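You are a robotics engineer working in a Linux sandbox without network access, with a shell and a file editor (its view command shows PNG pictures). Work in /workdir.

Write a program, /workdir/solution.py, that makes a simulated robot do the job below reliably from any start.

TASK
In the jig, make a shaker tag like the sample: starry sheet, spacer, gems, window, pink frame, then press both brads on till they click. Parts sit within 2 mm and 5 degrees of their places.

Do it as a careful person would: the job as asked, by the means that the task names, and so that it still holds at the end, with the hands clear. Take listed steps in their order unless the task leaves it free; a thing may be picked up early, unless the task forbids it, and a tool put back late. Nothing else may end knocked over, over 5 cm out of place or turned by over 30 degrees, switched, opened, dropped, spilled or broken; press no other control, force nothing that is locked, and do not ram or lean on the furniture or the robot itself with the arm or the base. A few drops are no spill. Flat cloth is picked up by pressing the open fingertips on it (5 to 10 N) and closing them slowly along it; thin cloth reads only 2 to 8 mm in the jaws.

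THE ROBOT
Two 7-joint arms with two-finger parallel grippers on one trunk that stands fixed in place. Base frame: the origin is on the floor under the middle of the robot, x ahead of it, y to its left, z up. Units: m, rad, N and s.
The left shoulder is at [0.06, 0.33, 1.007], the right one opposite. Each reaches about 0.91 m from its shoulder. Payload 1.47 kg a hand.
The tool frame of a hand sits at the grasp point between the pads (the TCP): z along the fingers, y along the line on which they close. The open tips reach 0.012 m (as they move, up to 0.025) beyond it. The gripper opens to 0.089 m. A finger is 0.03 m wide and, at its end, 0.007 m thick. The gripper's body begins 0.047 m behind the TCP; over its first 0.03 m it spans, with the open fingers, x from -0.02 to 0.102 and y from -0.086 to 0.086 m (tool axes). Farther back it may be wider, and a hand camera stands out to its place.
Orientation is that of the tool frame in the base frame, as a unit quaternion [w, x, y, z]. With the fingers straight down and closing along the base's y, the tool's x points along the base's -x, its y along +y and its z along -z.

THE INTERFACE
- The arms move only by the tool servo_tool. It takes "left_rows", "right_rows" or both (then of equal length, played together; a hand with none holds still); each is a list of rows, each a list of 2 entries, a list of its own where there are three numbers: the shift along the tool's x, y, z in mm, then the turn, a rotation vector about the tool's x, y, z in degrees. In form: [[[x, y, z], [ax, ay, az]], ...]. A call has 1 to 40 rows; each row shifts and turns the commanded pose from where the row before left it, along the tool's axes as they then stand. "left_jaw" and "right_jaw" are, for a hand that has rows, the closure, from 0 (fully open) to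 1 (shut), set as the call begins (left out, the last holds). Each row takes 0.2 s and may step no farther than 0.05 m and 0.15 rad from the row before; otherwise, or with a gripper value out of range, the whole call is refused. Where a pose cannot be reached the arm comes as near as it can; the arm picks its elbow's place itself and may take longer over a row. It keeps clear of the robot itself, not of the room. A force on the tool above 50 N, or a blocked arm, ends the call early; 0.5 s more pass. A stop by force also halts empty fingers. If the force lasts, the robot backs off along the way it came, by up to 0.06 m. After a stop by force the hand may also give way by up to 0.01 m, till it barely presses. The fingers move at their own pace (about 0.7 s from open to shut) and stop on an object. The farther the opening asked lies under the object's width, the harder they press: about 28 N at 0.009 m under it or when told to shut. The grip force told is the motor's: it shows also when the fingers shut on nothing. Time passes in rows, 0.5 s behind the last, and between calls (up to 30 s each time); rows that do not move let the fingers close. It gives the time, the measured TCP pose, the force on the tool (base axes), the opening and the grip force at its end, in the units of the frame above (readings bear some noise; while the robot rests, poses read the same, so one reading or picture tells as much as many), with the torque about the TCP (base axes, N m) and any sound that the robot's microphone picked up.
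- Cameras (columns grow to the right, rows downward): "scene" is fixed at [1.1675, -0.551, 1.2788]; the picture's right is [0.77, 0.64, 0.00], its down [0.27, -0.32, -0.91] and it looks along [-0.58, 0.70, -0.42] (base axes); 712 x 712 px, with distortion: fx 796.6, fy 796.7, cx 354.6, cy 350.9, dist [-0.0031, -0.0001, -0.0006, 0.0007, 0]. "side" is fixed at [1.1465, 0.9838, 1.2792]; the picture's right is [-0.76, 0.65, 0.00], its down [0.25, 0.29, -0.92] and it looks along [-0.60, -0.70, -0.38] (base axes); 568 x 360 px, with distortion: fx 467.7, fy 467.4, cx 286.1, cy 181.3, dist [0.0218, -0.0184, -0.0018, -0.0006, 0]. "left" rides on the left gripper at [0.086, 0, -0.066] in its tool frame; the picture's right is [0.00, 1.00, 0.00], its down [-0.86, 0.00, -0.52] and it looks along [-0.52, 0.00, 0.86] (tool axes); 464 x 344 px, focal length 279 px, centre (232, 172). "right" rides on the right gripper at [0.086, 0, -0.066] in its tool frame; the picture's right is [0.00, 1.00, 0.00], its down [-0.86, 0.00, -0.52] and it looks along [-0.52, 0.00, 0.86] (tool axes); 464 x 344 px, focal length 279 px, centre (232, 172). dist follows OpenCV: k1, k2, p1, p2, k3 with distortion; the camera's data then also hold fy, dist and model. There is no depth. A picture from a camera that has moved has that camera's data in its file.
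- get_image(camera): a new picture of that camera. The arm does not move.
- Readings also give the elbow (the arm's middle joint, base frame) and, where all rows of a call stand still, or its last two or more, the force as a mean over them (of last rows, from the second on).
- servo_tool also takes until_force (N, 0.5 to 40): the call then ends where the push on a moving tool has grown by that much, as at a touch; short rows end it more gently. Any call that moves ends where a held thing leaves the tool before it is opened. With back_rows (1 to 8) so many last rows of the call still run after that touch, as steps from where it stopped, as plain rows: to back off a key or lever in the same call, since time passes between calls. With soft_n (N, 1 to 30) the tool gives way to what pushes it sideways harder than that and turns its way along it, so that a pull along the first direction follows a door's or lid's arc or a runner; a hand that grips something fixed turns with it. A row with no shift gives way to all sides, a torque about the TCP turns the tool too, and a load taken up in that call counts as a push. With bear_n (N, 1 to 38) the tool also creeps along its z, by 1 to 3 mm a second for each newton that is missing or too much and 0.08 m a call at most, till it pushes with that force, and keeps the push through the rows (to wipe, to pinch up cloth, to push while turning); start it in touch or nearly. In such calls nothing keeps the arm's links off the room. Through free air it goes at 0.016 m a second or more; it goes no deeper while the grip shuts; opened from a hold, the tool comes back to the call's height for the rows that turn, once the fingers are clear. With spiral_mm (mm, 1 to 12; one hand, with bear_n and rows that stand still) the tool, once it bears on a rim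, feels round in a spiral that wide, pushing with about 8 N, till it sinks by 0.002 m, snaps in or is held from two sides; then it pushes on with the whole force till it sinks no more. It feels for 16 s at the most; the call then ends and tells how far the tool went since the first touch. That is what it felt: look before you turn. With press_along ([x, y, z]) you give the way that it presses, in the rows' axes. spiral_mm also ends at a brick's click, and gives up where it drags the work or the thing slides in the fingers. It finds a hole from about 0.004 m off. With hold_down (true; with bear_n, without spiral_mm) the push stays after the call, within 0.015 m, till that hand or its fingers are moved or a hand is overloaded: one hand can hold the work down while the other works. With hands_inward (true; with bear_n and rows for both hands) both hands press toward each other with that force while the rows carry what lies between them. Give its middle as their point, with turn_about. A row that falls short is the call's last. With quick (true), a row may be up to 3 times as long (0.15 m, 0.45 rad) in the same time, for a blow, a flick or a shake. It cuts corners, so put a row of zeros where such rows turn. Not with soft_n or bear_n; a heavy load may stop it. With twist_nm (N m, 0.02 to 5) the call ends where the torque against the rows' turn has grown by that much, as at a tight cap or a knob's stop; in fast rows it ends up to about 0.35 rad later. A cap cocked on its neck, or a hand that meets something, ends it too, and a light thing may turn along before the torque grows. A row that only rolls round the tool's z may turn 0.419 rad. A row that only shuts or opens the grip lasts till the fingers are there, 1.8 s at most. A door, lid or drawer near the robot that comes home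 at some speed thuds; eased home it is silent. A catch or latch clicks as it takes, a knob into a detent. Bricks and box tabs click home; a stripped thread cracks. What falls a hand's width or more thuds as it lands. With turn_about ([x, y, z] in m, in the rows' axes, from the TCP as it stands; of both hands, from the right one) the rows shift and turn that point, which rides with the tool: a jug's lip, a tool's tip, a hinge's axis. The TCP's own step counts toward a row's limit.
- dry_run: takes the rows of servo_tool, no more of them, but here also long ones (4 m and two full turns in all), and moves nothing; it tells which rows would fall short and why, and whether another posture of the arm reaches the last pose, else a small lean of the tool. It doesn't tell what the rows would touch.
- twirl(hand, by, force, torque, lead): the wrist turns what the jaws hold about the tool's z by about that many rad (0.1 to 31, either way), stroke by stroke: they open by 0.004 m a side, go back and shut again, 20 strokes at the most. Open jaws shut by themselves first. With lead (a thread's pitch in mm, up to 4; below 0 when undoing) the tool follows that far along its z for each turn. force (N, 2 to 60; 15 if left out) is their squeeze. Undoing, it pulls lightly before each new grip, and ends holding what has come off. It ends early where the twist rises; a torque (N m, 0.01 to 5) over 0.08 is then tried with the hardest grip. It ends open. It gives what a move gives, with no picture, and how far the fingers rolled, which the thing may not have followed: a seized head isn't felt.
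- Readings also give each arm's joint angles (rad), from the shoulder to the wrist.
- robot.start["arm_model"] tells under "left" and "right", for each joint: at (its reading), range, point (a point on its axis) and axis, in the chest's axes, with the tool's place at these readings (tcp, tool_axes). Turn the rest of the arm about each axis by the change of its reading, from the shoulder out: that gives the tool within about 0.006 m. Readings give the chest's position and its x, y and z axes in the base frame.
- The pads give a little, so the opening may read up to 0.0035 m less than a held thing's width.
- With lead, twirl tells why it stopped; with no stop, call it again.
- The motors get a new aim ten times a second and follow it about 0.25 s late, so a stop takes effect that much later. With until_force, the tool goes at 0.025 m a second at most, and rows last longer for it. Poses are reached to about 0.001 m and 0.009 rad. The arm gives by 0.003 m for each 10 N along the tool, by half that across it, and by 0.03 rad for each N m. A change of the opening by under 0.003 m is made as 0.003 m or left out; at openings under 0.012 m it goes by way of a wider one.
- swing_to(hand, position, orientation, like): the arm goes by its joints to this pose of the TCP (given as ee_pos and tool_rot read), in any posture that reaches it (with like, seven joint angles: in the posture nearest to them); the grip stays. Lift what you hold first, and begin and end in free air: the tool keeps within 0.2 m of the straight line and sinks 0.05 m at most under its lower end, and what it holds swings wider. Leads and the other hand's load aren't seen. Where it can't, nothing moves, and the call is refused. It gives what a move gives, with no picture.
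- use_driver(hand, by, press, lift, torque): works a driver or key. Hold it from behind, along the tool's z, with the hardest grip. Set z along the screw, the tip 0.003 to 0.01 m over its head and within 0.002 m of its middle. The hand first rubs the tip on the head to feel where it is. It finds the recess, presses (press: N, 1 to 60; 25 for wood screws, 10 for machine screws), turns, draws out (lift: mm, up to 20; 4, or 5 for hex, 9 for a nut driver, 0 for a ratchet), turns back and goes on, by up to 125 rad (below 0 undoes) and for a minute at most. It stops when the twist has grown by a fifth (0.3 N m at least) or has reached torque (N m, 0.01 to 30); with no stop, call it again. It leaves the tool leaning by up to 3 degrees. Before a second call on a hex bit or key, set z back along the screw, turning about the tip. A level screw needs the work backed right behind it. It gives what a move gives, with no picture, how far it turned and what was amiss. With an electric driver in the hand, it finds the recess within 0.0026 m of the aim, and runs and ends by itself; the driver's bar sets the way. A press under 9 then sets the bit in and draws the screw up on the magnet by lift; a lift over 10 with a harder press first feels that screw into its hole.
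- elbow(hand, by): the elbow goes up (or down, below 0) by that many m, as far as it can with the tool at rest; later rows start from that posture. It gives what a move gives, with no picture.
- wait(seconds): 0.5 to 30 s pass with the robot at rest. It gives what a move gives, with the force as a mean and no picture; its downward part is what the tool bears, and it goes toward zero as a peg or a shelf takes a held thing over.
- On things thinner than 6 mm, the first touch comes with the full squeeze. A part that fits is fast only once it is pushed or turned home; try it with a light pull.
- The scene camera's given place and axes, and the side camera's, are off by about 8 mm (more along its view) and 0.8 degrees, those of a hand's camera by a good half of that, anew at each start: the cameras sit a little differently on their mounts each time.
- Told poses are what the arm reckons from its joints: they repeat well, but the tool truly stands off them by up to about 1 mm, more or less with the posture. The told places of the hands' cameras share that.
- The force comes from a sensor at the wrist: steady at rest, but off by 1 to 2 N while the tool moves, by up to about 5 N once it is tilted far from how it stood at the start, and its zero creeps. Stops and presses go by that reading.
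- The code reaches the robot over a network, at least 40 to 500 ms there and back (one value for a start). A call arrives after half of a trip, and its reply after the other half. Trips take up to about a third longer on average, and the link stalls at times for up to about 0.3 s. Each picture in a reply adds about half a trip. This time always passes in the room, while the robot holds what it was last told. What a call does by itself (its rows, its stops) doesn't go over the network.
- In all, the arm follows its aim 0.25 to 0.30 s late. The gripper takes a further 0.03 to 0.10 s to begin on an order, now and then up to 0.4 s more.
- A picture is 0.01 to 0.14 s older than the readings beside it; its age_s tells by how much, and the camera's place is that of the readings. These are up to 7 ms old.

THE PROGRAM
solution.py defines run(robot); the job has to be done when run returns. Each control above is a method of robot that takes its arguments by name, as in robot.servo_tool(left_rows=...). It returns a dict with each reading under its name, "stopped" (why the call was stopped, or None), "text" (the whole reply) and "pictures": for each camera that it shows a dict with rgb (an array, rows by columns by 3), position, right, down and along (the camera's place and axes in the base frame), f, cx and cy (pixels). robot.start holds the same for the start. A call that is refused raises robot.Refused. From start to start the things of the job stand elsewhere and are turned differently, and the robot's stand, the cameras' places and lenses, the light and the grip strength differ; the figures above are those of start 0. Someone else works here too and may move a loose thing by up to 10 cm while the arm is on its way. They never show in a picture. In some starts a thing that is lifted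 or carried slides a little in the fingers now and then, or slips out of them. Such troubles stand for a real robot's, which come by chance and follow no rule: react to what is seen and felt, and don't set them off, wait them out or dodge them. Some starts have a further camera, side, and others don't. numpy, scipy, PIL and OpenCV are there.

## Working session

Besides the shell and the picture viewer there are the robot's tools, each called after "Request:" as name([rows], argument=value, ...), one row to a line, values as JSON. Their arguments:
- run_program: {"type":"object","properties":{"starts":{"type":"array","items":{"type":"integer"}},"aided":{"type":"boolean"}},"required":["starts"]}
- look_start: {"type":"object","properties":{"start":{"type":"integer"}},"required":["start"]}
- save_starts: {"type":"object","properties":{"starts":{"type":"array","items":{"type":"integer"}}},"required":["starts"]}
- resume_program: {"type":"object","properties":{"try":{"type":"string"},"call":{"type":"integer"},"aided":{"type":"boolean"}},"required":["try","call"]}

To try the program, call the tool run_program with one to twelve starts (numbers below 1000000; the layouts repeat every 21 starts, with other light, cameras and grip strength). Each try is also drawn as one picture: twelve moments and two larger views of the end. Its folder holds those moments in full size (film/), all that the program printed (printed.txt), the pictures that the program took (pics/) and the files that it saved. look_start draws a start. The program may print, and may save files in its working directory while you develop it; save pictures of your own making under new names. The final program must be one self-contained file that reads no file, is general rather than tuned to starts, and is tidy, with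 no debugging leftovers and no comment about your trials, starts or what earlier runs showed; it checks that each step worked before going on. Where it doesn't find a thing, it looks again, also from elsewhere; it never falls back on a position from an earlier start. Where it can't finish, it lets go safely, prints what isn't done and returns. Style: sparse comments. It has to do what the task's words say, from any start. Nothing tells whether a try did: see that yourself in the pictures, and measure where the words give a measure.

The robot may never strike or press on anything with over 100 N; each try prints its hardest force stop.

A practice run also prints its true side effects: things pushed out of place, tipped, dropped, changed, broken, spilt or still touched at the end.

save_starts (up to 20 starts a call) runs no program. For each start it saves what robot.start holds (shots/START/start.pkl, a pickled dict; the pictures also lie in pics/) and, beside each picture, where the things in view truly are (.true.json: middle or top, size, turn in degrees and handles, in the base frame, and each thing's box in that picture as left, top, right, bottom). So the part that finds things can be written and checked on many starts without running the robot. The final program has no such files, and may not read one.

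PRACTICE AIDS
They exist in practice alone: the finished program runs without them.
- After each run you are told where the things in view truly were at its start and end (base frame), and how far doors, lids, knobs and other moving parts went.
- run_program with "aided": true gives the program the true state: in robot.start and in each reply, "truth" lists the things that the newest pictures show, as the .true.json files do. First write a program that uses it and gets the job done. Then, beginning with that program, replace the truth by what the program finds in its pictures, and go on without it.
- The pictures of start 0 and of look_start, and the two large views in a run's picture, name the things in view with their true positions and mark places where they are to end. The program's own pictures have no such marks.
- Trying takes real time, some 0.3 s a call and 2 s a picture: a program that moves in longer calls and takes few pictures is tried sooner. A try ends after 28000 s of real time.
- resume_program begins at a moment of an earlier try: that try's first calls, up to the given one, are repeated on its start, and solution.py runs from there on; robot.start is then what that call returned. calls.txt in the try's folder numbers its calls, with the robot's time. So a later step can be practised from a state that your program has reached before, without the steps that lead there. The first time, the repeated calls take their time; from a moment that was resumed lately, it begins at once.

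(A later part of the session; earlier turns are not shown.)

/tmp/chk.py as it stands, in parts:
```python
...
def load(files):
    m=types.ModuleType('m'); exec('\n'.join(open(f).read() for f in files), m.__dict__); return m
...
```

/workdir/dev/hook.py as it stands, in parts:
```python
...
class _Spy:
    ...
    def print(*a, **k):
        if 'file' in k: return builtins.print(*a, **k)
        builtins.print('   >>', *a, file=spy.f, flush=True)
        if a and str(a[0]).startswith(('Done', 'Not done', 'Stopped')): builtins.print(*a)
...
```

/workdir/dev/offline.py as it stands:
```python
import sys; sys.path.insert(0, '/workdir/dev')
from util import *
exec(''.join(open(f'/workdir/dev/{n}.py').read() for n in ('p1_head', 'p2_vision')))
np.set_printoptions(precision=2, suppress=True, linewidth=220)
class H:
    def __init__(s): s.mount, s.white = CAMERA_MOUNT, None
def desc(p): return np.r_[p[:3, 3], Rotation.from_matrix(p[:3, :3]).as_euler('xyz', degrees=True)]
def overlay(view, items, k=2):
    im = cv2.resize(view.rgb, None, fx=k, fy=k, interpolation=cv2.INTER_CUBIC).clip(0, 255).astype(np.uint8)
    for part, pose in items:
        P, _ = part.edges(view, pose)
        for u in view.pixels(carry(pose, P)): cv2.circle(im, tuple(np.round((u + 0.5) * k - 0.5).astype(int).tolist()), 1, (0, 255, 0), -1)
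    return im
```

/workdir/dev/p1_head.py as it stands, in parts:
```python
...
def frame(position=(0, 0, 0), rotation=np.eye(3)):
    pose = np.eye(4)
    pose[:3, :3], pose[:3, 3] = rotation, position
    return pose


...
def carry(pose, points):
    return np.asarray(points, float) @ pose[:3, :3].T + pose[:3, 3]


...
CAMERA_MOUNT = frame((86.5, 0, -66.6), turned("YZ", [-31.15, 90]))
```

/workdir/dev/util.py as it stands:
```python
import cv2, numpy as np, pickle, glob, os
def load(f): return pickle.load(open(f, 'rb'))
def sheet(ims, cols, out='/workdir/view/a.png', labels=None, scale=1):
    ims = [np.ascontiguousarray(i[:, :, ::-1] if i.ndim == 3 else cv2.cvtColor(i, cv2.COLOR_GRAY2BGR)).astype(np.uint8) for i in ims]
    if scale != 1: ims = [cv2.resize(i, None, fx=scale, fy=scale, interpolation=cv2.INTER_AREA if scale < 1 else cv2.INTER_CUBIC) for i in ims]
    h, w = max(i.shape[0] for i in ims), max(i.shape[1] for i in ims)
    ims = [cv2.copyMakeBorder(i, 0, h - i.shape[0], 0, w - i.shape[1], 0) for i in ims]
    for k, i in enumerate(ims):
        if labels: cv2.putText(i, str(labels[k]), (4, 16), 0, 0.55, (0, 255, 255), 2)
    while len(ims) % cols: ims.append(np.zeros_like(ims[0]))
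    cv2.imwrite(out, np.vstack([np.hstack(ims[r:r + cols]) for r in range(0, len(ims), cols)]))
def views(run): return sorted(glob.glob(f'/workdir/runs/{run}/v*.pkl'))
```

Request:
run_program(starts=[62,63,64,65,66,67,68,69,70,71,72,73])

```text
start 62: the program ran to its end; ended at 492 s after 387 calls; force stops 0; side effects: none; picture: runs/037_start62/film.png
truly, at the start (base frame, m): starry sheet middle [0.647, -0.081, 0.773], turned -107.0 degrees; thick spacer middle [0.645, 0.49, 0.778], turned -71.0 degrees; clear window middle [0.673, 0.005, 0.773], turned -107.0 degrees; front frame middle [0.674, 0.405, 0.773], turned -71.0 degrees; red gem middle [0.645, 0.318, 0.768], turned -71.0 degrees; gold gem middle [0.749, 0.353, 0.768], turned -71.0 degrees; green gem middle [0.697, 0.336, 0.768], turned -71.0 degrees; brass brad middle [0.597, -0.143, 0.769], turned -107.0 degrees; brass brad middle [0.655, -0.16, 0.769], turned -107.0 degrees; brad tray middle [0.651, -0.067, 0.765], turned -107.0 degrees; tag back middle [0.701, 0.17, 0.78], turned -90.0 degrees; tag jig middle [0.695, 0.17, 0.764], turned -90.0 degrees
truly, at the end (base frame, m): starry sheet middle [0.689, 0.169, 0.771], turned -90.0 degrees; thick spacer middle [0.69, 0.169, 0.778], turned -90.0 degrees; clear window middle [0.689, 0.169, 0.785], turned -90.0 degrees; front frame middle [0.689, 0.17, 0.787], turned -90.0 degrees; red gem middle [0.723, 0.17, 0.777], turned -83.0 degrees; gold gem middle [0.69, 0.17, 0.777], turned -88.0 degrees; green gem middle [0.655, 0.169, 0.777], turned -87.0 degrees; brass brad middle [0.75, 0.17, 0.795], turned -78.0 degrees; brass brad middle [0.628, 0.17, 0.795], turned -81.0 degrees; gem tray middle [0.669, 0.419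, 0.765], turned -71.0 degrees; tag back middle [0.7, 0.17, 0.78], turned -90.0 degrees; tag jig middle [0.695, 0.17, 0.764], turned -90.0 degrees
truly, parts that move: press cover plate turns from 0 (shut) to 108 (open) degrees: 0 at the start, 0 to 0 on the way, 0 at the end; press bed slides from 0 (shut) to 250 (open) mm: 0 at the start, 0 to 0 on the way, 0 at the end; cover of the winter card turns from 0 (shut) to 170 (open) degrees: -0 at the start, -0 to -0 on the way, -0 at the end; press crank turns from 0 (shut) to 1800 (open) degrees: 0 at the start, 0 to 0 on the way, 0 at the end
Done: the tag is assembled and both brads clicked.

start 63: the program ran to its end; ended at 598 s after 443 calls; force stops 0; side effects: none; picture: runs/037_start63/film.png
truly, at the start (base frame, m): starry sheet middle [0.683, -0.118, 0.773], turned -70.0 degrees; thick spacer middle [0.646, 0.428, 0.778], turned -67.0 degrees; clear window middle [0.653, -0.033, 0.773], turned -70.0 degrees; front frame middle [0.681, 0.345, 0.773], turned -67.0 degrees; red gem middle [0.659, 0.256, 0.768], turned -67.0 degrees; gold gem middle [0.76, 0.299, 0.768], turned -67.0 degrees; green gem middle [0.709, 0.278, 0.768], turned -67.0 degrees; brass brad middle [0.68, -0.197, 0.769], turned -70.0 degrees; brass brad middle [0.736, -0.176, 0.769], turned -70.0 degrees
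truly, at the end (base frame, m): starry sheet middle [0.689, 0.121, 0.771], turned -90.0 degrees; thick spacer middle [0.689, 0.121, 0.778], turned -90.0 degrees; clear window middle [0.69, 0.121, 0.785], turned -90.0 degrees; front frame middle [0.69, 0.121, 0.787], turned -90.0 degrees; red gem middle [0.723, 0.121, 0.777], turned -80.0 degrees; gold gem middle [0.689, 0.121, 0.777], turned -82.0 degrees; green gem middle [0.656, 0.121, 0.777], turned -83.0 degrees; brass brad middle [0.628, 0.12, 0.795], turned -43.0 degrees; brass brad middle [0.75, 0.12, 0.795], turned -49.0 degrees; gem tray middle [0.675, 0.359, 0.765], turned -67.0 degrees; paper sheet middle [0.881, 0.655, 0.761], its own corners [[0.86, 0.782, 0.759], [0.757, 0.688, 0.759], [0.902, 0.528, 0.762], [1.005, 0.622, 0.762]], 100% lying open; paper sheet middle [0.884, 0.66, 0.761], its own corners [[0.86, 0.786, 0.759], [0.759, 0.69, 0.759], [0.907, 0.533, 0.762], [1.009, 0.629, 0.762]], 100% lying open
truly, parts that move: press cover plate turns from 0 (shut) to 108 (open) degrees: 0 at the start, 0 to 0 on the way, 0 at the end; press bed slides from 0 (shut) to 250 (open) mm: 0 at the start, 0 to 0 on the way, 0 at the end; cover of the winter card turns from 0 (shut) to 170 (open) degrees: -0 at the start, -0 to -0 on the way, -0 at the end
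Done: the tag is assembled and both brads clicked.

start 64: the program ran to its end; ended at 523 s after 380 calls; force stops 0; side effects: none; picture: runs/037_start64/film.png
truly, at the start (base frame, m): starry sheet middle [0.61, -0.192, 0.773], turned -86.0 degrees; thick spacer middle [0.641, 0.343, 0.778], turned -90.0 degrees; clear window middle [0.605, -0.102, 0.773], turned -86.0 degrees; front frame middle [0.641, 0.253, 0.773], turned -90.0 degrees; red gem middle [0.585, 0.18, 0.768], turned -90.0 degrees; gold gem middle [0.695, 0.179, 0.768], turned -90.0 degrees; green gem middle [0.64, 0.18, 0.768], turned -90.0 degrees; brass brad middle [0.585, -0.266, 0.769], turned -86.0 degrees; brass brad middle [0.645, -0.262, 0.769], turned -86.0 degrees; brad tray middle [0.609, -0.177, 0.765], turned -86.0 degrees; tag back middle [0.651, 0.07, 0.78], turned -90.0 degrees; tag jig middle [0.645, 0.07, 0.764], turned -90.0 degrees; gem tray middle [0.641, 0.268, 0.765], turned -90.0 degrees
truly, at the end (base frame, m): starry sheet middle [0.64, 0.071, 0.771], turned -90.0 degrees; thick spacer middle [0.64, 0.071, 0.778], turned -90.0 degrees; clear window middle [0.64, 0.071, 0.785], turned -90.0 degrees; front frame middle [0.64, 0.071, 0.787], turned -90.0 degrees; red gem middle [0.674, 0.071, 0.777], turned -96.0 degrees; gold gem middle [0.639, 0.072, 0.777], turned -101.0 degrees; green gem middle [0.606, 0.071, 0.777], turned -101.0 degrees; brass brad middle [0.578, 0.071, 0.795], turned -55.0 degrees; brass brad middle [0.7, 0.07, 0.795], turned -62.0 degrees; gem tray middle [0.641, 0.268, 0.765], turned -90.0 degrees; paper sheet middle [0.831, 0.605, 0.761], its own corners [[0.81, 0.732, 0.759], [0.707, 0.638, 0.759],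 [0.852, 0.478, 0.762], [0.955, 0.572, 0.762]], 100% lying open; paper sheet middle [0.834, 0.61, 0.761], its own corners [[0.81, 0.736, 0.759], [0.709, 0.64, 0.759], [0.857, 0.483, 0.762], [0.959, 0.579, 0.762]], 100% lying open; brad tray middle [0.61, -0.177, 0.765], turned -86.0 degrees
truly, parts that move: cover of the winter card turns from 0 (shut) to 170 (open) degrees: -0 at the start, -0 to -0 on the way, -0 at the end; press cover plate turns from 0 (shut) to 108 (open) degrees: 0 at the start, 0 to 0 on the way, 0 at the end; press bed slides from 0 (shut) to 250 (open) mm: 0 at the start, 0 to 0 on the way, 0 at the end
Done: the tag is assembled and both brads clicked.

start 65: the program ran to its end; ended at 657 s after 385 calls; force stops 0; side effects: none; picture: runs/037_start65/film.png
truly, at the start (base frame, m): starry sheet middle [0.718, -0.06, 0.773], turned -80.0 degrees; thick spacer middle [0.693, 0.46, 0.778], turned -97.0 degrees; clear window middle [0.702, 0.028, 0.773], turned -80.0 degrees; front frame middle [0.683, 0.371, 0.773], turned -97.0 degrees; red gem middle [0.62, 0.305, 0.768], turned -97.0 degrees; gold gem middle [0.729, 0.292, 0.768], turned -97.0 degrees; green gem middle [0.674, 0.299, 0.768], turned -97.0 degrees; brass brad middle [0.702, -0.138, 0.769], turned -80.0 degrees; brass brad middle [0.761, -0.127, 0.769], turned -80.0 degrees; brad tray middle [0.716, -0.046, 0.765], turned -80.0 degrees; gem tray middle [0.684, 0.386, 0.765], turned -97.0 degrees; tag back middle [0.751, 0.17, 0.78], turned -90.0 degrees; tag jig middle [0.745, 0.17, 0.764], turned -90.0 degrees
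truly, at the end (base frame, m): starry sheet middle [0.739, 0.17, 0.771], turned -90.0 degrees; thick spacer middle [0.74, 0.17, 0.778], turned -90.0 degrees; clear window middle [0.739, 0.17, 0.785], turned -90.0 degrees; front frame middle [0.74, 0.17, 0.787], turned -90.0 degrees; red gem middle [0.774, 0.171, 0.777], turned -110.0 degrees; gold gem middle [0.74, 0.17, 0.777], turned -110.0 degrees; green gem middle [0.706, 0.17, 0.777], turned -109.0 degrees; brass brad middle [0.678, 0.17, 0.795], turned -59.0 degrees; brass brad middle [0.8, 0.17, 0.795], turned -62.0 degrees; gem tray middle [0.685, 0.386, 0.765], turned -96.0 degrees
truly, parts that move: cover of the winter card turns from 0 (shut) to 170 (open) degrees: -0 at the start, -0 to -0 on the way, -0 at the end; press cover plate turns from 0 (shut) to 108 (open) degrees: 0 at the start, 0 to 0 on the way, 0 at the end; press bed slides from 0 (shut) to 250 (open) mm: 0 at the start, 0 to 0 on the way, 0 at the end
Done: the tag is assembled and both brads clicked.

start 66: the program ran to its end; ended at 488 s after 388 calls; force stops 0; side effects: none; picture: runs/037_start66/film.png
truly, at the start (base frame, m): starry sheet middle [0.653, -0.184, 0.773], turned -79.0 degrees; thick spacer middle [0.618, 0.376, 0.778], turned -73.0 degrees; clear window middle [0.636, -0.096, 0.773], turned -79.0 degrees; front frame middle [0.644, 0.29, 0.773], turned -73.0 degrees; red gem middle [0.613, 0.204, 0.768], turned -73.0 degrees; gold gem middle [0.718, 0.236, 0.768], turned -73.0 degrees; green gem middle [0.666, 0.22, 0.768], turned -73.0 degrees; brass brad middle [0.638, -0.261, 0.769], turned -79.0 degrees; brass brad middle [0.697, -0.25, 0.769], turned -79.0 degrees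; brad tray middle [0.65, -0.169, 0.765], turned -79.0 degrees
truly, at the end (base frame, m): starry sheet middle [0.69, 0.07, 0.771], turned -90.0 degrees; thick spacer middle [0.689, 0.071, 0.778], turned -90.0 degrees; clear window middle [0.689, 0.071, 0.785], turned -90.0 degrees; front frame middle [0.689, 0.071, 0.787], turned -90.0 degrees; red gem middle [0.723, 0.07, 0.777], turned -83.0 degrees; gold gem middle [0.689, 0.071, 0.777], turned -83.0 degrees; green gem middle [0.656, 0.07, 0.777], turned -83.0 degrees; brass brad middle [0.75, 0.07, 0.795], turned -53.0 degrees; brass brad middle [0.628, 0.07, 0.795], turned -50.0 degrees; gem tray middle [0.64, 0.304, 0.765], turned -73.0 degrees; paper sheet middle [0.881, 0.605, 0.761], its own corners [[0.86, 0.732, 0.759], [0.757, 0.638, 0.759], [0.902, 0.478, 0.762], [1.005, 0.572, 0.762]], 100% lying open; paper sheet middle [0.884, 0.61, 0.761], its own corners [[0.86, 0.736, 0.759], [0.759, 0.64, 0.759], [0.907, 0.483, 0.762], [1.009, 0.579, 0.762]], 100% lying open; brad tray middle [0.651, -0.169, 0.765], turned -79.0 degrees
truly, parts that move: cover of the winter card turns from 0 (shut) to 170 (open) degrees: -0 at the start, -0 to -0 on the way, -0 at the end; press cover plate turns from 0 (shut) to 108 (open) degrees: 0 at the start, 0 to 0 on the way, 0 at the end; press bed slides from 0 (shut) to 250 (open) mm: 0 at the start, 0 to 0 on the way, 0 at the end; floating hinge of the press cover slides from 0 (shut) to 1 (open) mm: -0.3 at the start, -0.3 to -0.3 on the way, -0.3 at the end
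Done: the tag is assembled and both brads clicked.

start 67: the program ran to its end; ended at 611 s after 406 calls; force stops 0; side effects: none; picture: runs/037_start67/film.png
truly, at the start (base frame, m): starry sheet middle [0.648, -0.171, 0.773], turned -73.0 degrees; thick spacer middle [0.7, 0.39, 0.778], turned -92.0 degrees; clear window middle [0.622, -0.085, 0.773], turned -73.0 degrees; front frame middle [0.697, 0.3, 0.773], turned -92.0 degrees; red gem middle [0.64, 0.229, 0.768], turned -92.0 degrees; gold gem middle [0.75, 0.225, 0.768], turned -92.0 degrees; green gem middle [0.695, 0.227, 0.768], turned -92.0 degrees; brass brad middle [0.64, -0.249, 0.769], turned -73.0 degrees; brass brad middle [0.697, -0.232, 0.769], turned -73.0 degrees; brad tray middle [0.643, -0.156, 0.765], turned -73.0 degrees; tag back middle [0.701, 0.07, 0.78], turned -90.0 degrees; tag jig middle [0.695, 0.07, 0.764], turned -90.0 degrees; gem tray middle [0.698, 0.315, 0.765], turned -92.0 degrees
truly, at the end (base frame, m): starry sheet middle [0.689, 0.07, 0.771], turned -90.0 degrees; thick spacer middle [0.69, 0.07, 0.778], turned -90.0 degrees; clear window middle [0.689, 0.071, 0.785], turned -90.0 degrees; front frame middle [0.69, 0.07, 0.787], turned -90.0 degrees; red gem middle [0.723, 0.069, 0.777], turned -101.0 degrees; gold gem middle [0.69, 0.069, 0.777], turned -101.0 degrees; green gem middle [0.656, 0.07, 0.777], turned -101.0 degrees; brass brad middle [0.75, 0.07, 0.795], turned -51.0 degrees; brass brad middle [0.628, 0.07, 0.795], turned -47.0 degrees; gem tray middle [0.698, 0.315, 0.765], turned -92.0 degrees; paper sheet middle [0.881, 0.605, 0.761], its own corners [[0.86, 0.732, 0.759], [0.757, 0.638, 0.759], [0.902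, 0.478, 0.762], [1.005, 0.572, 0.762]], 100% lying open; paper sheet middle [0.884, 0.61, 0.761], its own corners [[0.86, 0.736, 0.759], [0.759, 0.64, 0.759], [0.907, 0.483, 0.762], [1.009, 0.579, 0.762]], 100% lying open; brad tray middle [0.644, -0.156, 0.765], turned -73.0 degrees
truly, parts that move: cover of the winter card turns from 0 (shut) to 170 (open) degrees: -0 at the start, -0 to -0 on the way, -0 at the end; press cover plate turns from 0 (shut) to 108 (open) degrees: 0 at the start, 0 to 0 on the way, 0 at the end; press bed slides from 0 (shut) to 250 (open) mm: 0 at the start, 0 to 0 on the way, 0 at the end
Done: the tag is assembled and both brads clicked.

start 68: the program ran to its end; ended at 627 s after 422 calls; force stops 0; side effects: none; picture: runs/037_start68/film.png
truly, at the start (base frame, m): starry sheet middle [0.718, -0.107, 0.773], turned -74.0 degrees; thick spacer middle [0.722, 0.485, 0.778], turned -109.0 degrees; clear window middle [0.693, -0.02, 0.773], turned -74.0 degrees; front frame middle [0.693, 0.399, 0.773], turned -109.0 degrees; red gem middle [0.617, 0.348, 0.768], turned -109.0 degrees; gold gem middle [0.721, 0.313, 0.768], turned -109.0 degrees; green gem middle [0.669, 0.33, 0.768], turned -109.0 degrees; brass brad middle [0.71, -0.185, 0.769], turned -74.0 degrees; brass brad middle [0.767, -0.169, 0.769], turned -74.0 degrees
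truly, at the end (base frame, m): starry sheet middle [0.69, 0.171, 0.771], turned -90.0 degrees; thick spacer middle [0.689, 0.171, 0.778], turned -90.0 degrees; clear window middle [0.69, 0.17, 0.785], turned -90.0 degrees; front frame middle [0.69, 0.17, 0.787], turned -90.0 degrees; red gem middle [0.724, 0.171, 0.777], turned -125.0 degrees; gold gem middle [0.689, 0.171, 0.777], turned -121.0 degrees; green gem middle [0.655, 0.17, 0.777], turned -124.0 degrees; brass brad middle [0.75, 0.17, 0.795], turned -48.0 degrees; brass brad middle [0.628, 0.17, 0.795], turned -45.0 degrees; gem tray middle [0.698, 0.414, 0.765], turned -109.0 degrees; tag back middle [0.7, 0.17, 0.78], turned -90.0 degrees; tag jig middle [0.695, 0.17, 0.764], turned -90.0 degrees
truly, parts that move: press cover plate turns from 0 (shut) to 108 (open) degrees: 0 at the start, 0 to 0 on the way, 0 at the end; press bed slides from 0 (shut) to 250 (open) mm: 0 at the start, 0 to 0 on the way, 0 at the end; cover of the winter card turns from 0 (shut) to 170 (open) degrees: -0 at the start, -0 to -0 on the way, -0 at the end; press crank turns from 0 (shut) to 1800 (open) degrees: 0 at the start, 0 to 0 on the way, 0 at the end
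Done: the tag is assembled and both brads clicked.

start 69: the program ran to its end; ended at 598 s after 422 calls; force stops 0; side effects: none; picture: runs/037_start69/film.png
truly, at the start (base frame, m): starry sheet middle [0.617, -0.265, 0.773], turned -77.0 degrees; thick spacer middle [0.587, 0.256, 0.778], turned -80.0 degrees; clear window middle [0.596, -0.177, 0.773], turned -77.0 degrees; front frame middle [0.603, 0.167, 0.773], turned -80.0 degrees; red gem middle [0.562, 0.086, 0.768], turned -80.0 degrees; gold gem middle [0.67, 0.106, 0.768], turned -80.0 degrees; green gem middle [0.616, 0.096, 0.768], turned -80.0 degrees; brass brad middle [0.604, -0.343, 0.769], turned -77.0 degrees; brass brad middle [0.663, -0.329, 0.769], turned -77.0 degrees; brad tray middle [0.613, -0.25, 0.765], turned -77.0 degrees; gem tray middle [0.6, 0.182, 0.765], turned -80.0 degrees; tag back middle [0.651, -0.03, 0.78], turned -90.0 degrees; tag jig middle [0.645, -0.03, 0.764], turned -90.0 degrees
truly, at the end (base frame, m): starry sheet middle [0.64, -0.03, 0.771], turned -90.0 degrees; thick spacer middle [0.64, -0.03, 0.778], turned -90.0 degrees; clear window middle [0.639, -0.031, 0.785], turned -90.0 degrees; front frame middle [0.64, -0.03, 0.787], turned -90.0 degrees; red gem middle [0.674, -0.03, 0.777], turned -97.0 degrees; gold gem middle [0.64, -0.031, 0.777], turned -82.0 degrees; green gem middle [0.606, -0.03, 0.777], turned -78.0 degrees; brass brad middle [0.578, -0.031, 0.795], turned -46.0 degrees; brass brad middle [0.7, -0.031, 0.795], turned -45.0 degrees; brad tray middle [0.614, -0.25, 0.765], turned -77.0 degrees; gem tray middle [0.601, 0.182, 0.765], turned -80.0 degrees
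truly, parts that move: cover of the winter card turns from 0 (shut) to 170 (open) degrees: -0 at the start, -0 to -0 on the way, -0 at the end; press cover plate turns from 0 (shut) to 108 (open) degrees: 0 at the start, 0 to 0 on the way, 0 at the end; press bed slides from 0 (shut) to 250 (open) mm: 0 at the start, 0 to 0 on the way, 0 at the end
Done: the tag is assembled and both brads clicked.

start 70: the program ran to its end; ended at 717 s after 441 calls; force stops 0; side effects: none; picture: runs/037_start70/film.png
truly, at the start (base frame, m): starry sheet middle [0.695, -0.175, 0.773], turned -83.0 degrees; thick spacer middle [0.671, 0.368, 0.778], turned -71.0 degrees; clear window middle [0.683, -0.086, 0.773], turned -83.0 degrees; front frame middle [0.7, 0.283, 0.773], turned -71.0 degrees; red gem middle [0.671, 0.196, 0.768], turned -71.0 degrees; gold gem middle [0.775, 0.231, 0.768], turned -71.0 degrees; green gem middle [0.723, 0.214, 0.768], turned -71.0 degrees; brass brad middle [0.674, -0.252, 0.769], turned -83.0 degrees; brass brad middle [0.734, -0.244, 0.769], turned -83.0 degrees; brad tray middle [0.693, -0.16, 0.765], turned -83.0 degrees
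truly, at the end (base frame, m): starry sheet middle [0.739, 0.07, 0.771], turned -90.0 degrees; thick spacer middle [0.739, 0.069, 0.778], turned -90.0 degrees; clear window middle [0.739, 0.069, 0.785], turned -90.0 degrees; front frame middle [0.739, 0.069, 0.787], turned -90.0 degrees; red gem middle [0.774, 0.069, 0.777], turned -83.0 degrees; gold gem middle [0.739, 0.07, 0.777], turned -82.0 degrees; green gem middle [0.705, 0.07, 0.777], turned -83.0 degrees; brass brad middle [0.8, 0.07, 0.795], turned -63.0 degrees; brass brad middle [0.678, 0.07, 0.795], turned -45.0 degrees; gem tray middle [0.695, 0.297, 0.765], turned -71.0 degrees
truly, parts that move: cover of the winter card turns from 0 (shut) to 170 (open) degrees: -0 at the start, -0 to -0 on the way, -0 at the end; press cover plate turns from 0 (shut) to 108 (open) degrees: 0 at the start, 0 to 0 on the way, 0 at the end; press bed slides from 0 (shut) to 250 (open) mm: 0 at the start, 0 to 0 on the way, 0 at the end; floating hinge of the press cover slides from 0 (shut) to 1 (open) mm: -0.3 at the start, -0.3 to -0.3 on the way, -0.3 at the end
Done: the tag is assembled and both brads clicked.

start 71: the program ran to its end; ended at 734 s after 453 calls; force stops 0; side effects: none; picture: runs/037_start71/film.png
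truly, at the start (base frame, m): starry sheet middle [0.703, -0.3, 0.773], turned -110.0 degrees; thick spacer middle [0.723, 0.249, 0.778], turned -97.0 degrees; clear window middle [0.733, -0.215, 0.773], turned -110.0 degrees; front frame middle [0.712, 0.159, 0.773], turned -97.0 degrees; red gem middle [0.649, 0.093, 0.768], turned -97.0 degrees; gold gem middle [0.758, 0.08, 0.768], turned -97.0 degrees; green gem middle [0.704, 0.087, 0.768], turned -97.0 degrees; brass brad middle [0.65, -0.359, 0.769], turned -110.0 degrees; brass brad middle [0.706, -0.379, 0.769], turned -110.0 degrees
truly, at the end (base frame, m): starry sheet middle [0.74, -0.031, 0.771], turned -90.0 degrees; thick spacer middle [0.74, -0.031, 0.778], turned -90.0 degrees; clear window middle [0.74, -0.031, 0.785], turned -90.0 degrees; front frame middle [0.74, -0.031, 0.787], turned -90.0 degrees; red gem middle [0.773, -0.032, 0.777], turned -115.0 degrees; gold gem middle [0.739, -0.031, 0.777], turned -100.0 degrees; green gem middle [0.706, -0.03, 0.777], turned -100.0 degrees; brass brad middle [0.678, -0.031, 0.795], turned -81.0 degrees; brass brad middle [0.8, -0.031, 0.795], turned -83.0 degrees; brad tray middle [0.708, -0.286, 0.765], turned -109.0 degrees; gem tray middle [0.714, 0.174, 0.765], turned -97.0 degrees
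truly, parts that move: cover of the winter card turns from 0 (shut) to 170 (open) degrees: -0 at the start, -0 to -0 on the way, -0 at the end; press cover plate turns from 0 (shut) to 108 (open) degrees: 0 at the start, 0 to 0 on the way, 0 at the end; press bed slides from 0 (shut) to 250 (open) mm: 0 at the start, 0 to 0 on the way, 0 at the end
Done: the tag is assembled and both brads clicked.

start 72: the program ran to its end; ended at 560 s after 418 calls; force stops 0; side effects: none; picture: runs/037_start72/film.png
truly, at the start (base frame, m): starry sheet middle [0.657, -0.132, 0.773], turned -106.0 degrees; thick spacer middle [0.621, 0.444, 0.778], turned -79.0 degrees; clear window middle [0.682, -0.045, 0.773], turned -106.0 degrees; front frame middle [0.638, 0.356, 0.773], turned -79.0 degrees; red gem middle [0.598, 0.274, 0.768], turned -79.0 degrees; gold gem middle [0.706, 0.294, 0.768], turned -79.0 degrees; green gem middle [0.652, 0.284, 0.768], turned -79.0 degrees; brass brad middle [0.608, -0.194, 0.769], turned -106.0 degrees; brass brad middle [0.666, -0.21, 0.769], turned -106.0 degrees; gem tray middle [0.635, 0.37, 0.765], turned -79.0 degrees; tag back middle [0.701, 0.12, 0.78], turned -90.0 degrees; tag jig middle [0.695, 0.12, 0.764], turned -90.0 degrees; brad tray middle [0.661, -0.117, 0.765], turned -106.0 degrees
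truly, at the end (base frame, m): starry sheet middle [0.689, 0.12, 0.771], turned -90.0 degrees; thick spacer middle [0.689, 0.12, 0.778], turned -90.0 degrees; clear window middle [0.689, 0.121, 0.785], turned -90.0 degrees; front frame middle [0.69, 0.12, 0.787], turned -90.0 degrees; red gem middle [0.723, 0.12, 0.777], turned -91.0 degrees; gold gem middle [0.689, 0.12, 0.777], turned -99.0 degrees; green gem middle [0.655, 0.12, 0.777], turned -96.0 degrees; brass brad middle [0.75, 0.12, 0.795], turned -79.0 degrees; brass brad middle [0.628, 0.12, 0.795], turned -77.0 degrees; gem tray middle [0.635, 0.37, 0.765], turned -79.0 degrees; paper sheet middle [0.881, 0.655, 0.761], its own corners [[0.86, 0.782, 0.759], [0.757, 0.688, 0.759], [0.902, 0.528, 0.762], [1.005, 0.622, 0.762]], 100% lying open; paper sheet middle [0.884, 0.66, 0.761], its own corners [[0.86, 0.786, 0.759], [0.759, 0.69, 0.759], [0.907, 0.533, 0.762], [1.009, 0.629, 0.762]], 100% lying open
truly, parts that move: press cover plate turns from 0 (shut) to 108 (open) degrees: 0 at the start, 0 to 0 on the way, 0 at the end; press bed slides from 0 (shut) to 250 (open) mm: 0 at the start, 0 to 0 on the way, 0 at the end; cover of the winter card turns from 0 (shut) to 170 (open) degrees: -0 at the start, -0 to -0 on the way, -0 at the end
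Done: the tag is assembled and both brads clicked.

start 73: the program ran to its end; ended at 615 s after 494 calls; force stops 0; side effects: none; picture: runs/037_start73/film.png
truly, at the start (base frame, m): starry sheet middle [0.707, -0.196, 0.773], turned -91.0 degrees; thick spacer middle [0.687, 0.398, 0.778], turned -106.0 degrees; clear window middle [0.708, -0.106, 0.773], turned -91.0 degrees; front frame middle [0.662, 0.311, 0.773], turned -106.0 degrees; red gem middle [0.589, 0.256, 0.768], turned -106.0 degrees; gold gem middle [0.695, 0.226, 0.768], turned -106.0 degrees; green gem middle [0.642, 0.241, 0.768], turned -106.0 degrees; brass brad middle [0.676, -0.269, 0.769], turned -91.0 degrees; brass brad middle [0.736, -0.269, 0.769], turned -91.0 degrees; tag back middle [0.701, 0.07, 0.78], turned -90.0 degrees; tag jig middle [0.695, 0.07, 0.764], turned -90.0 degrees; gem tray middle [0.667, 0.326, 0.765], turned -106.0 degrees
truly, at the end (base frame, m): starry sheet middle [0.69, 0.07, 0.771], turned -90.0 degrees; thick spacer middle [0.69, 0.07, 0.778], turned -90.0 degrees; clear window middle [0.69, 0.069, 0.785], turned -90.0 degrees; front frame middle [0.69, 0.069, 0.787], turned -90.0 degrees; red gem middle [0.724, 0.069, 0.777], turned -119.0 degrees; gold gem middle [0.69, 0.07, 0.777], turned -119.0 degrees; green gem middle [0.655, 0.07, 0.777], turned -119.0 degrees; brass brad middle [0.628, 0.07, 0.795], turned -145.0 degrees; brass brad middle [0.75, 0.07, 0.795], turned -69.0 degrees; gem tray middle [0.667, 0.326, 0.765], turned -106.0 degrees; paper sheet middle [0.881, 0.605, 0.761], its own corners [[0.86, 0.732, 0.759], [0.757, 0.638, 0.759], [0.902, 0.478, 0.762], [1.005, 0.572, 0.762]], 100% lying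 open; paper sheet middle [0.884, 0.61, 0.761], its own corners [[0.86, 0.736, 0.759], [0.759, 0.64, 0.759], [0.907, 0.483, 0.762], [1.009, 0.579, 0.762]], 100% lying open
truly, parts that move: cover of the winter card turns from 0 (shut) to 170 (open) degrees: -0 at the start, -0 to -0 on the way, -0 at the end; press cover plate turns from 0 (shut) to 108 (open) degrees: 0 at the start, 0 to 0 on the way, 0 at the end; press bed slides from 0 (shut) to 250 (open) mm: 0 at the start, 0 to 0 on the way, 0 at the end; floating hinge of the press cover slides from 0 (shut) to 1 (open) mm: -0.3 at the start, -0.3 to -0.3 on the way, -0.3 at the end
Done: the tag is assembled and both brads clicked.
```

```bash
cd /workdir; head -c 600 runs/037_start73/calls.txt; echo; grep -il -E "thud|left the|leaves|slipp|leant|blocked" runs/037_*/calls.txt runs/037_*/printed.txt; cmp solution.py runs/037_start73/solution.py && echo same; python - <<'E'
import numpy as np
T={62:[(689,169),(690,169),(689,169),(689,170),(723,170),(690,170),(655,169),(750,170),(628,170)],
63:[(689,121),(689,121),(690,121),(690,121),(723,121),(689,121),(656,121),(750,120),(628,120)],
64:[(640,71)]*4+[(674,71),(639,72),(606,71),(700,70),(578,71)],
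65:[(739,170),(740,170),(739,170),(740,170),(774,171),(740,170),(706,170),(800,170),(678,170)],
66:[(690,70),(689,71),(689,71),(689,71),(723,70),(689,71),(656,70),(750,70),(628,70)],
67:[(689,70),(690,70),(689,71),(690,70),(723,69),(690,69),(656,70),(750,70),(628,70)],
68:[(690,171),(689,171),(690,170),(690,170),(724,171),(689,171),(655,170),(750,170),(628,170)],
69:[(640,-30),(640,-30),(639,-31),(640,-30),(674,-30),(640,-31),(606,-30),(700,-31),(578,-31)],
70:[(739,70),(739,69),(739,69),(739,69),(774,69),(739,70),(705,70),(800,70),(678,70)],
71:[(740,-31)]*4+[(773,-32),(739,-31),(706,-30),(800,-31),(678,-31)],
72:[(689,120),(689,120),(689,121),(690,120),(723,120),(689,120),(655,120),(750,120),(628,120)],
73:[(690,70),(690,70),(690,69),(690,69),(724,69),(690,70),(655,70),(750,70),(628,70)]}
for s,p in T.items():
    p=np.array(p,float); mid=p[7:].mean(0); e=np.linalg.norm(p[:7]-mid-np.c_[[0,0,0,0,34,0,-34],np.zeros(7)],axis=1)
    print(s,'layers %.1f gems %.1f'%(e[:4].max(),e[4:].max()))
E
python - <<'E'
import json,glob
f=sorted(glob.glob('/workdir/shots/0/**/*scene*.true.json',recursive=True))[0]
d=json.load(open(f)); d=d if isinstance(d,list) else d.get('things',d)
for t in d:
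    if any(k in str(t)[:60] for k in ('red gem','brass brad','spacer','place')): print(str(t)[:400])
E
```

```text
1 3.7 s swing_to
2 7.2 s swing_to
3 8.7 s swing_to
4 9.5 s servo_tool
5 10.6 s wait
6 10.7 s get_image
7 11.5 s servo_tool
8 13.0 s swing_to
9 14.3 s swing_to
10 15.1 s servo_tool
11 16.2 s wait
12 16.3 s get_image
13 19.9 s servo_tool
14 21.0 s wait
15 21.1 s get_image
16 23.4 s servo_tool
17 24.5 s wait
18 24.6 s get_image
19 26.4 s servo_tool
20 27.4 s wait
21 27.5 s get_image
22 29.5 s servo_tool
23 30.6 s wait
24 30.7 s get_image
25 32.4 s servo_tool
26 33.5 s wait
27 33.6 s get_image
28 35.3 s servo_tool
29 37.2 s swing_to
30 40.2 s swing_to
31 42.0 s servo_tool
32 43.1 s wait
33 43.1 s 
same
62 layers 1.4 gems 1.0
63 layers 1.4 gems 1.4
64 layers 1.1 gems 1.5
65 layers 1.0 gems 1.4
66 layers 1.0 gems 1.0
67 layers 1.0 gems 1.4
68 layers 1.4 gems 1.4
69 layers 1.4 gems 1.4
70 layers 1.0 gems 1.4
71 layers 1.0 gems 1.4
72 layers 1.0 gems 0.0
73 layers 1.4 gems 1.4
{'name': 'thick spacer', 'centre': [0.646, 0.428, 0.778], 'size': [0.056, 0.15, 0.012], 'yaw': -67.0, 'tilt': 0, 'foot_top_z': [0.772, 0.784], 'box': [447, 336, 550, 370]}
{'name': 'red gem', 'centre': [0.659, 0.256, 0.768], 'size': [0.02, 0.02, 0.011], 'yaw': -67.0, 'tilt': 0, 'foot_top_z': [0.763, 0.774], 'box': [435, 396, 450, 408]}
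{'name': 'brass brad', 'centre': [0.68, -0.197, 0.769], 'size': [0.015, 0.015, 0.012], 'yaw': -70.0, 'tilt': 0, 'foot_top_z': [0.763, 0.774], 'box': [184, 570, 200, 589]}
{'name': 'brass brad', 'centre': [0.736, -0.176, 0.769], 'size': [0.015, 0.015, 0.012], 'yaw': -70.0, 'tilt': 0, 'foot_top_z': [0.763, 0.774], 'box': [240, 585, 256, 605]}
```

View /workdir/runs/037_start73/film.png

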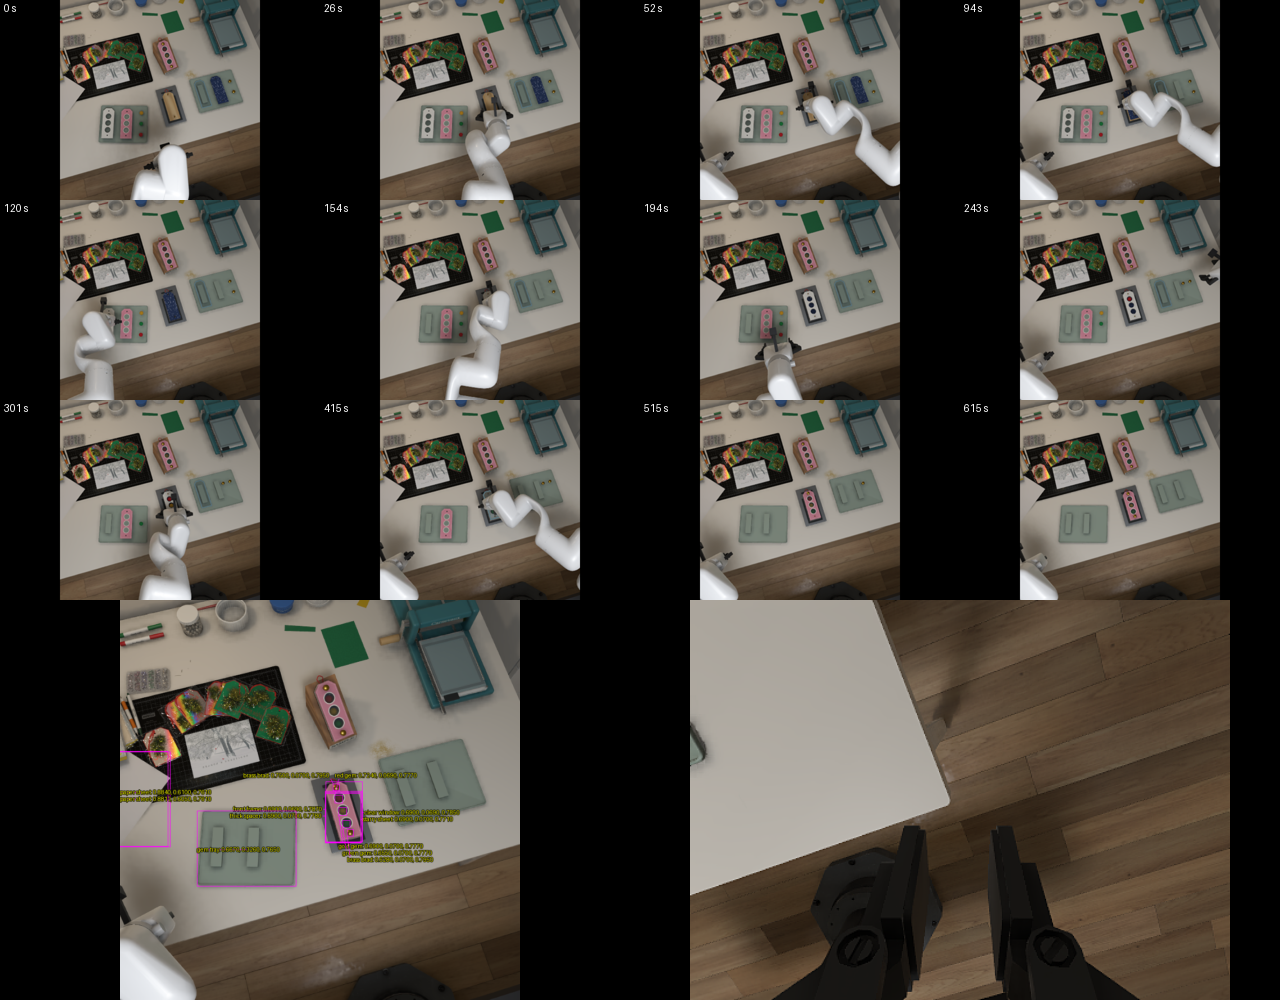

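```bash
cd /workdir; cat > dev/sheet.py <<'E'
import sys, glob, cv2, numpy as np
d='/workdir/runs/'+sys.argv[1]; a,b=float(sys.argv[2]),float(sys.argv[3])
ts=[float(l.split()[1]) for l in open(d+'/calls.txt') if 'get_image' in l]
fs=[f for f in sorted(glob.glob(d+'/pics/*.png'), key=lambda f:int(f.split('/')[-1].split('_')[0])) if not f.split('/')[-1].startswith('000')]
print(len(ts),len(fs))
ims=[]
for t,f in zip(ts,fs):
    if a<=t<=b:
        im=cv2.resize(cv2.imread(f),(278,206),interpolation=cv2.INTER_AREA); cv2.putText(im,'%ds %s'%(t,f.split('/')[-1][:5]),(3,14),0,0.5,(0,255,255),1); ims.append(im)
while len(ims)%6: ims.append(0*ims[0])
cv2.imwrite('/workdir/view/a.png', np.vstack([np.hstack(ims[i:i+6]) for i in range(0,len(ims),6)]))
E
python dev/sheet.py 037_start73 155 290; for s in $(seq 62 73); do echo -n "$s: $(grep -c swing runs/037_start$s/calls.txt) swings $(grep -c get_image runs/037_start$s/calls.txt) pics; "; done
```

```text
112 112
62: 14 swings 92 pics; 63: 22 swings 96 pics; 64: 26 swings 85 pics; 65: 14 swings 91 pics; 66: 22 swings 87 pics; 67: 22 swings 92 pics; 68: 18 swings 97 pics; 69: 36 swings 91 pics; 70: 22 swings 98 pics; 71: 40 swings 97 pics; 72: 14 swings 96 pics; 73: 38 swings 112 pics; 
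```

View /workdir/view/a.png

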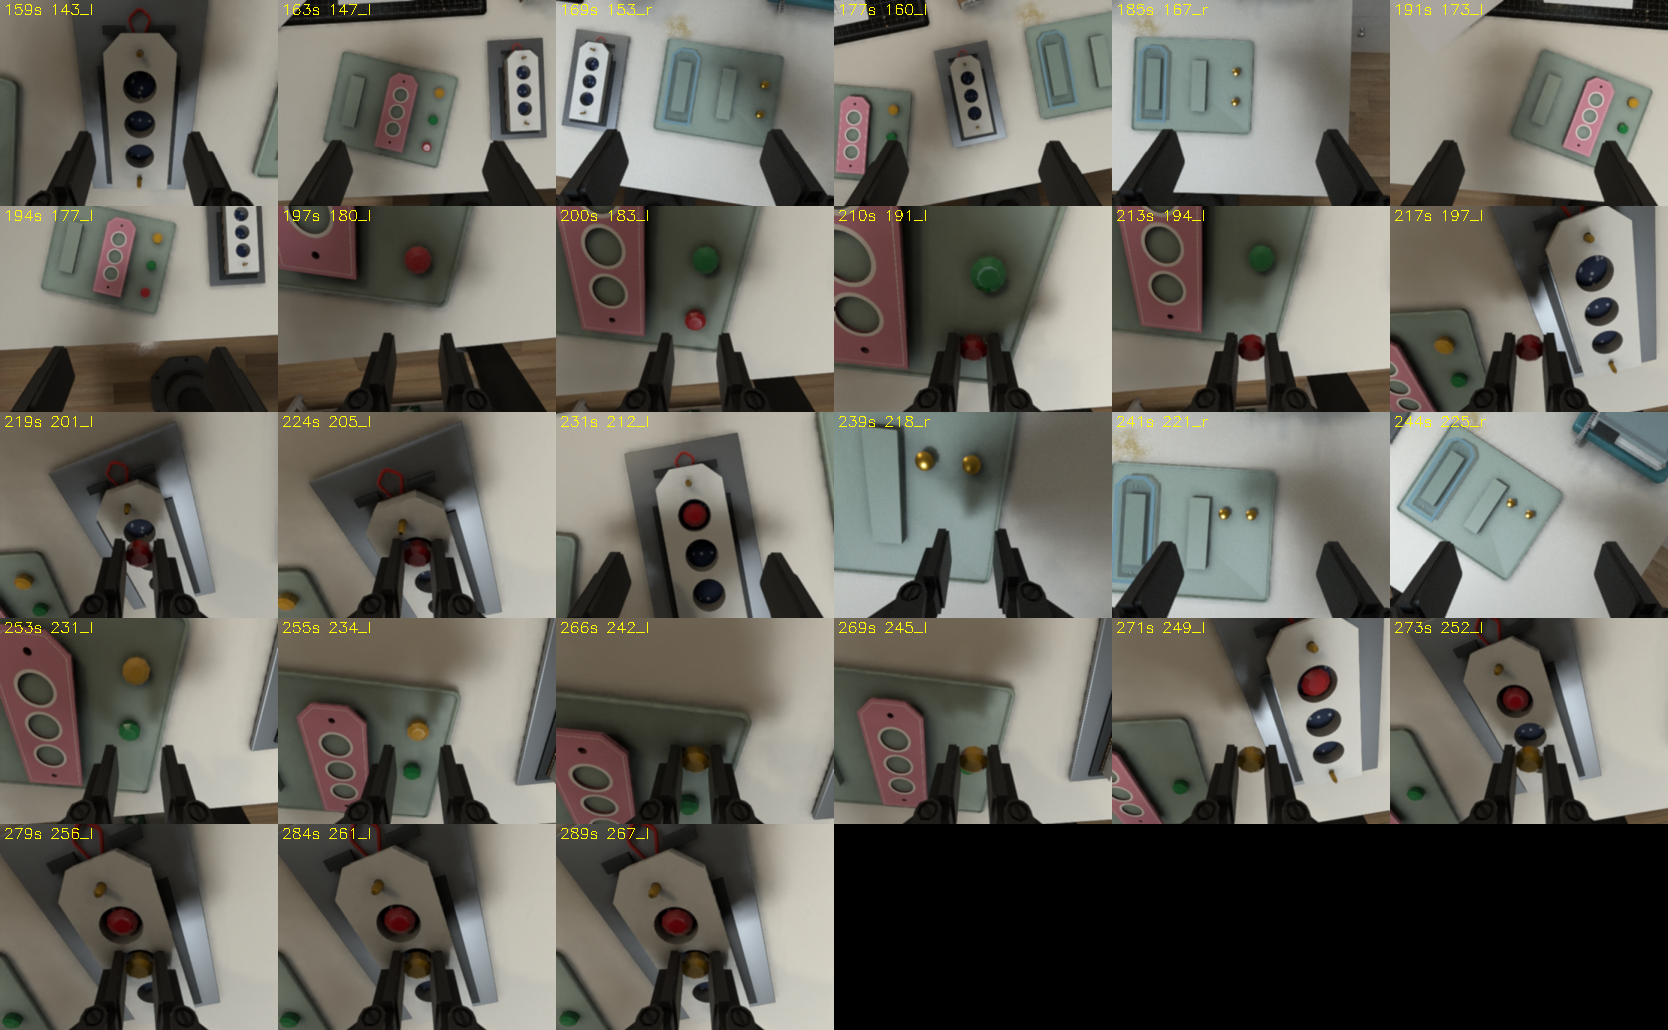

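```bash
cd /workdir; cat > dev/seq.py <<'E'
from offline import *
import json, glob, itertools
J={62:(689,170),63:(689,120),64:(639,70),65:(739,170),66:(689,70),67:(689,70),68:(689,170),69:(639,-31),70:(739,70),71:(739,-31),72:(689,120),73:(689,70)}
for s,j in J.items():
    fs=[f for f in sorted(glob.glob(f'/workdir/runs/037_start{s}/pics/*.json'),key=lambda f:int(f.split('/')[-1].split('_')[0])) if '/000_' not in f]
    out=''
    for f in fs:
        p=json.load(open(f)); R=np.transpose([p[k] for k in ('right','down','along')])
        t=frame(1000*np.array(p['position']),R)@np.linalg.inv(CAMERA_MOUNT); tip=carry(t,(0,0,22)); dy=tip[1]-j[1]
        out+= '^' if tip[2]>860 else 'j' if abs(dy)<88 and tip[2]>785 or abs(dy)<40 else 'P' if tip[2]<785 else 'L' if dy>0 else 'R'
    print(s, out.count('P'), ' '.join(k+str(len(list(g))) for k,g in itertools.groupby(out)))
E
cd dev; python seq.py; cd ..; rm -rf __pycache__ dev/__pycache__
```

```text
62 5 ^2 j10 ^4 R2 j4 L2 j6 L2 P1 L1 j5 L2 P1 L1 j4 L2 P1 L1 j9 R2 j4 L2 j6 R2 P1 R1 j5 R2 P1 R1 j5
63 5 ^2 j10 ^2 R2 j5 L2 j4 L2 P1 L1 j6 L2 P1 L1 j4 L2 P1 L1 j14 R2 j5 L2 j4 R2 P1 R1 j7 R2 P1 R1 j5
64 5 ^2 j10 ^1 R2 j4 L2 j4 L2 P1 L1 j5 L2 P1 L1 j4 L2 P1 L1 j7 R2 j4 L2 j4 R2 P1 R1 j5 R2 P1 R1 j7
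65 5 ^2 j10 ^1 R2 j4 L2 j4 L2 P1 L1 j6 L2 P1 L1 j4 L2 P1 L1 j9 R2 j4 L2 j4 R2 P1 R1 j8 R2 P1 R1 j7
66 5 ^2 j10 ^1 R2 j5 L2 j4 L2 P1 L1 j4 L2 P1 L1 j5 L2 P1 L1 j10 R2 j4 L2 j4 R2 P1 R1 j5 R2 P1 R1 j5
67 5 ^2 j10 ^2 R2 j7 L2 j4 L2 P1 L1 j6 L2 P1 L1 j5 L2 P1 L1 j10 R2 j4 L2 j4 R2 P1 R1 j5 R2 P1 R1 j5
68 5 ^2 j10 ^1 R2 j6 L2 j4 L2 P1 L1 j4 L2 P1 L1 j8 L2 P1 L1 j13 R2 j4 L2 j7 R2 P1 R1 j5 R2 P1 R1 j5
69 5 ^2 j10 ^1 R2 j4 L2 j5 L1 P1 L1 j7 L2 P1 L1 j5 L2 P1 L1 j8 R2 j4 L2 j4 R2 P1 R1 j5 ^4 R2 P1 R1 j5
70 5 ^2 j10 ^2 R2 j4 L2 j4 L2 P1 L1 j5 L2 P1 L1 j5 L2 P1 L1 j19 R2 j4 L2 j5 R2 P1 R1 j5 R2 P1 R1 j5
71 5 ^2 j10 ^1 R2 j7 L2 j5 L2 P1 L1 j4 L2 P1 L1 j5 L2 P1 L1 j16 R2 j4 L2 j5 R2 P1 R1 j5 R2 P1 R1 j5
72 5 ^2 j10 ^1 R2 j5 L2 j6 L2 P1 L1 j8 L2 P1 L1 j4 L2 P1 L1 j14 R2 j4 L2 j4 R2 P1 R1 j5 R2 P1 R1 j5
73 5 ^2 j10 ^1 R2 j5 L2 j6 ^6 L2 P1 L1 j4 R1 ^2 L2 P1 L1 j7 L2 P1 L1 j13 R2 j4 L2 j4 R1 ^1 R2 P1 R1 j5 R1 ^1 R4 P1 R1 j8
```

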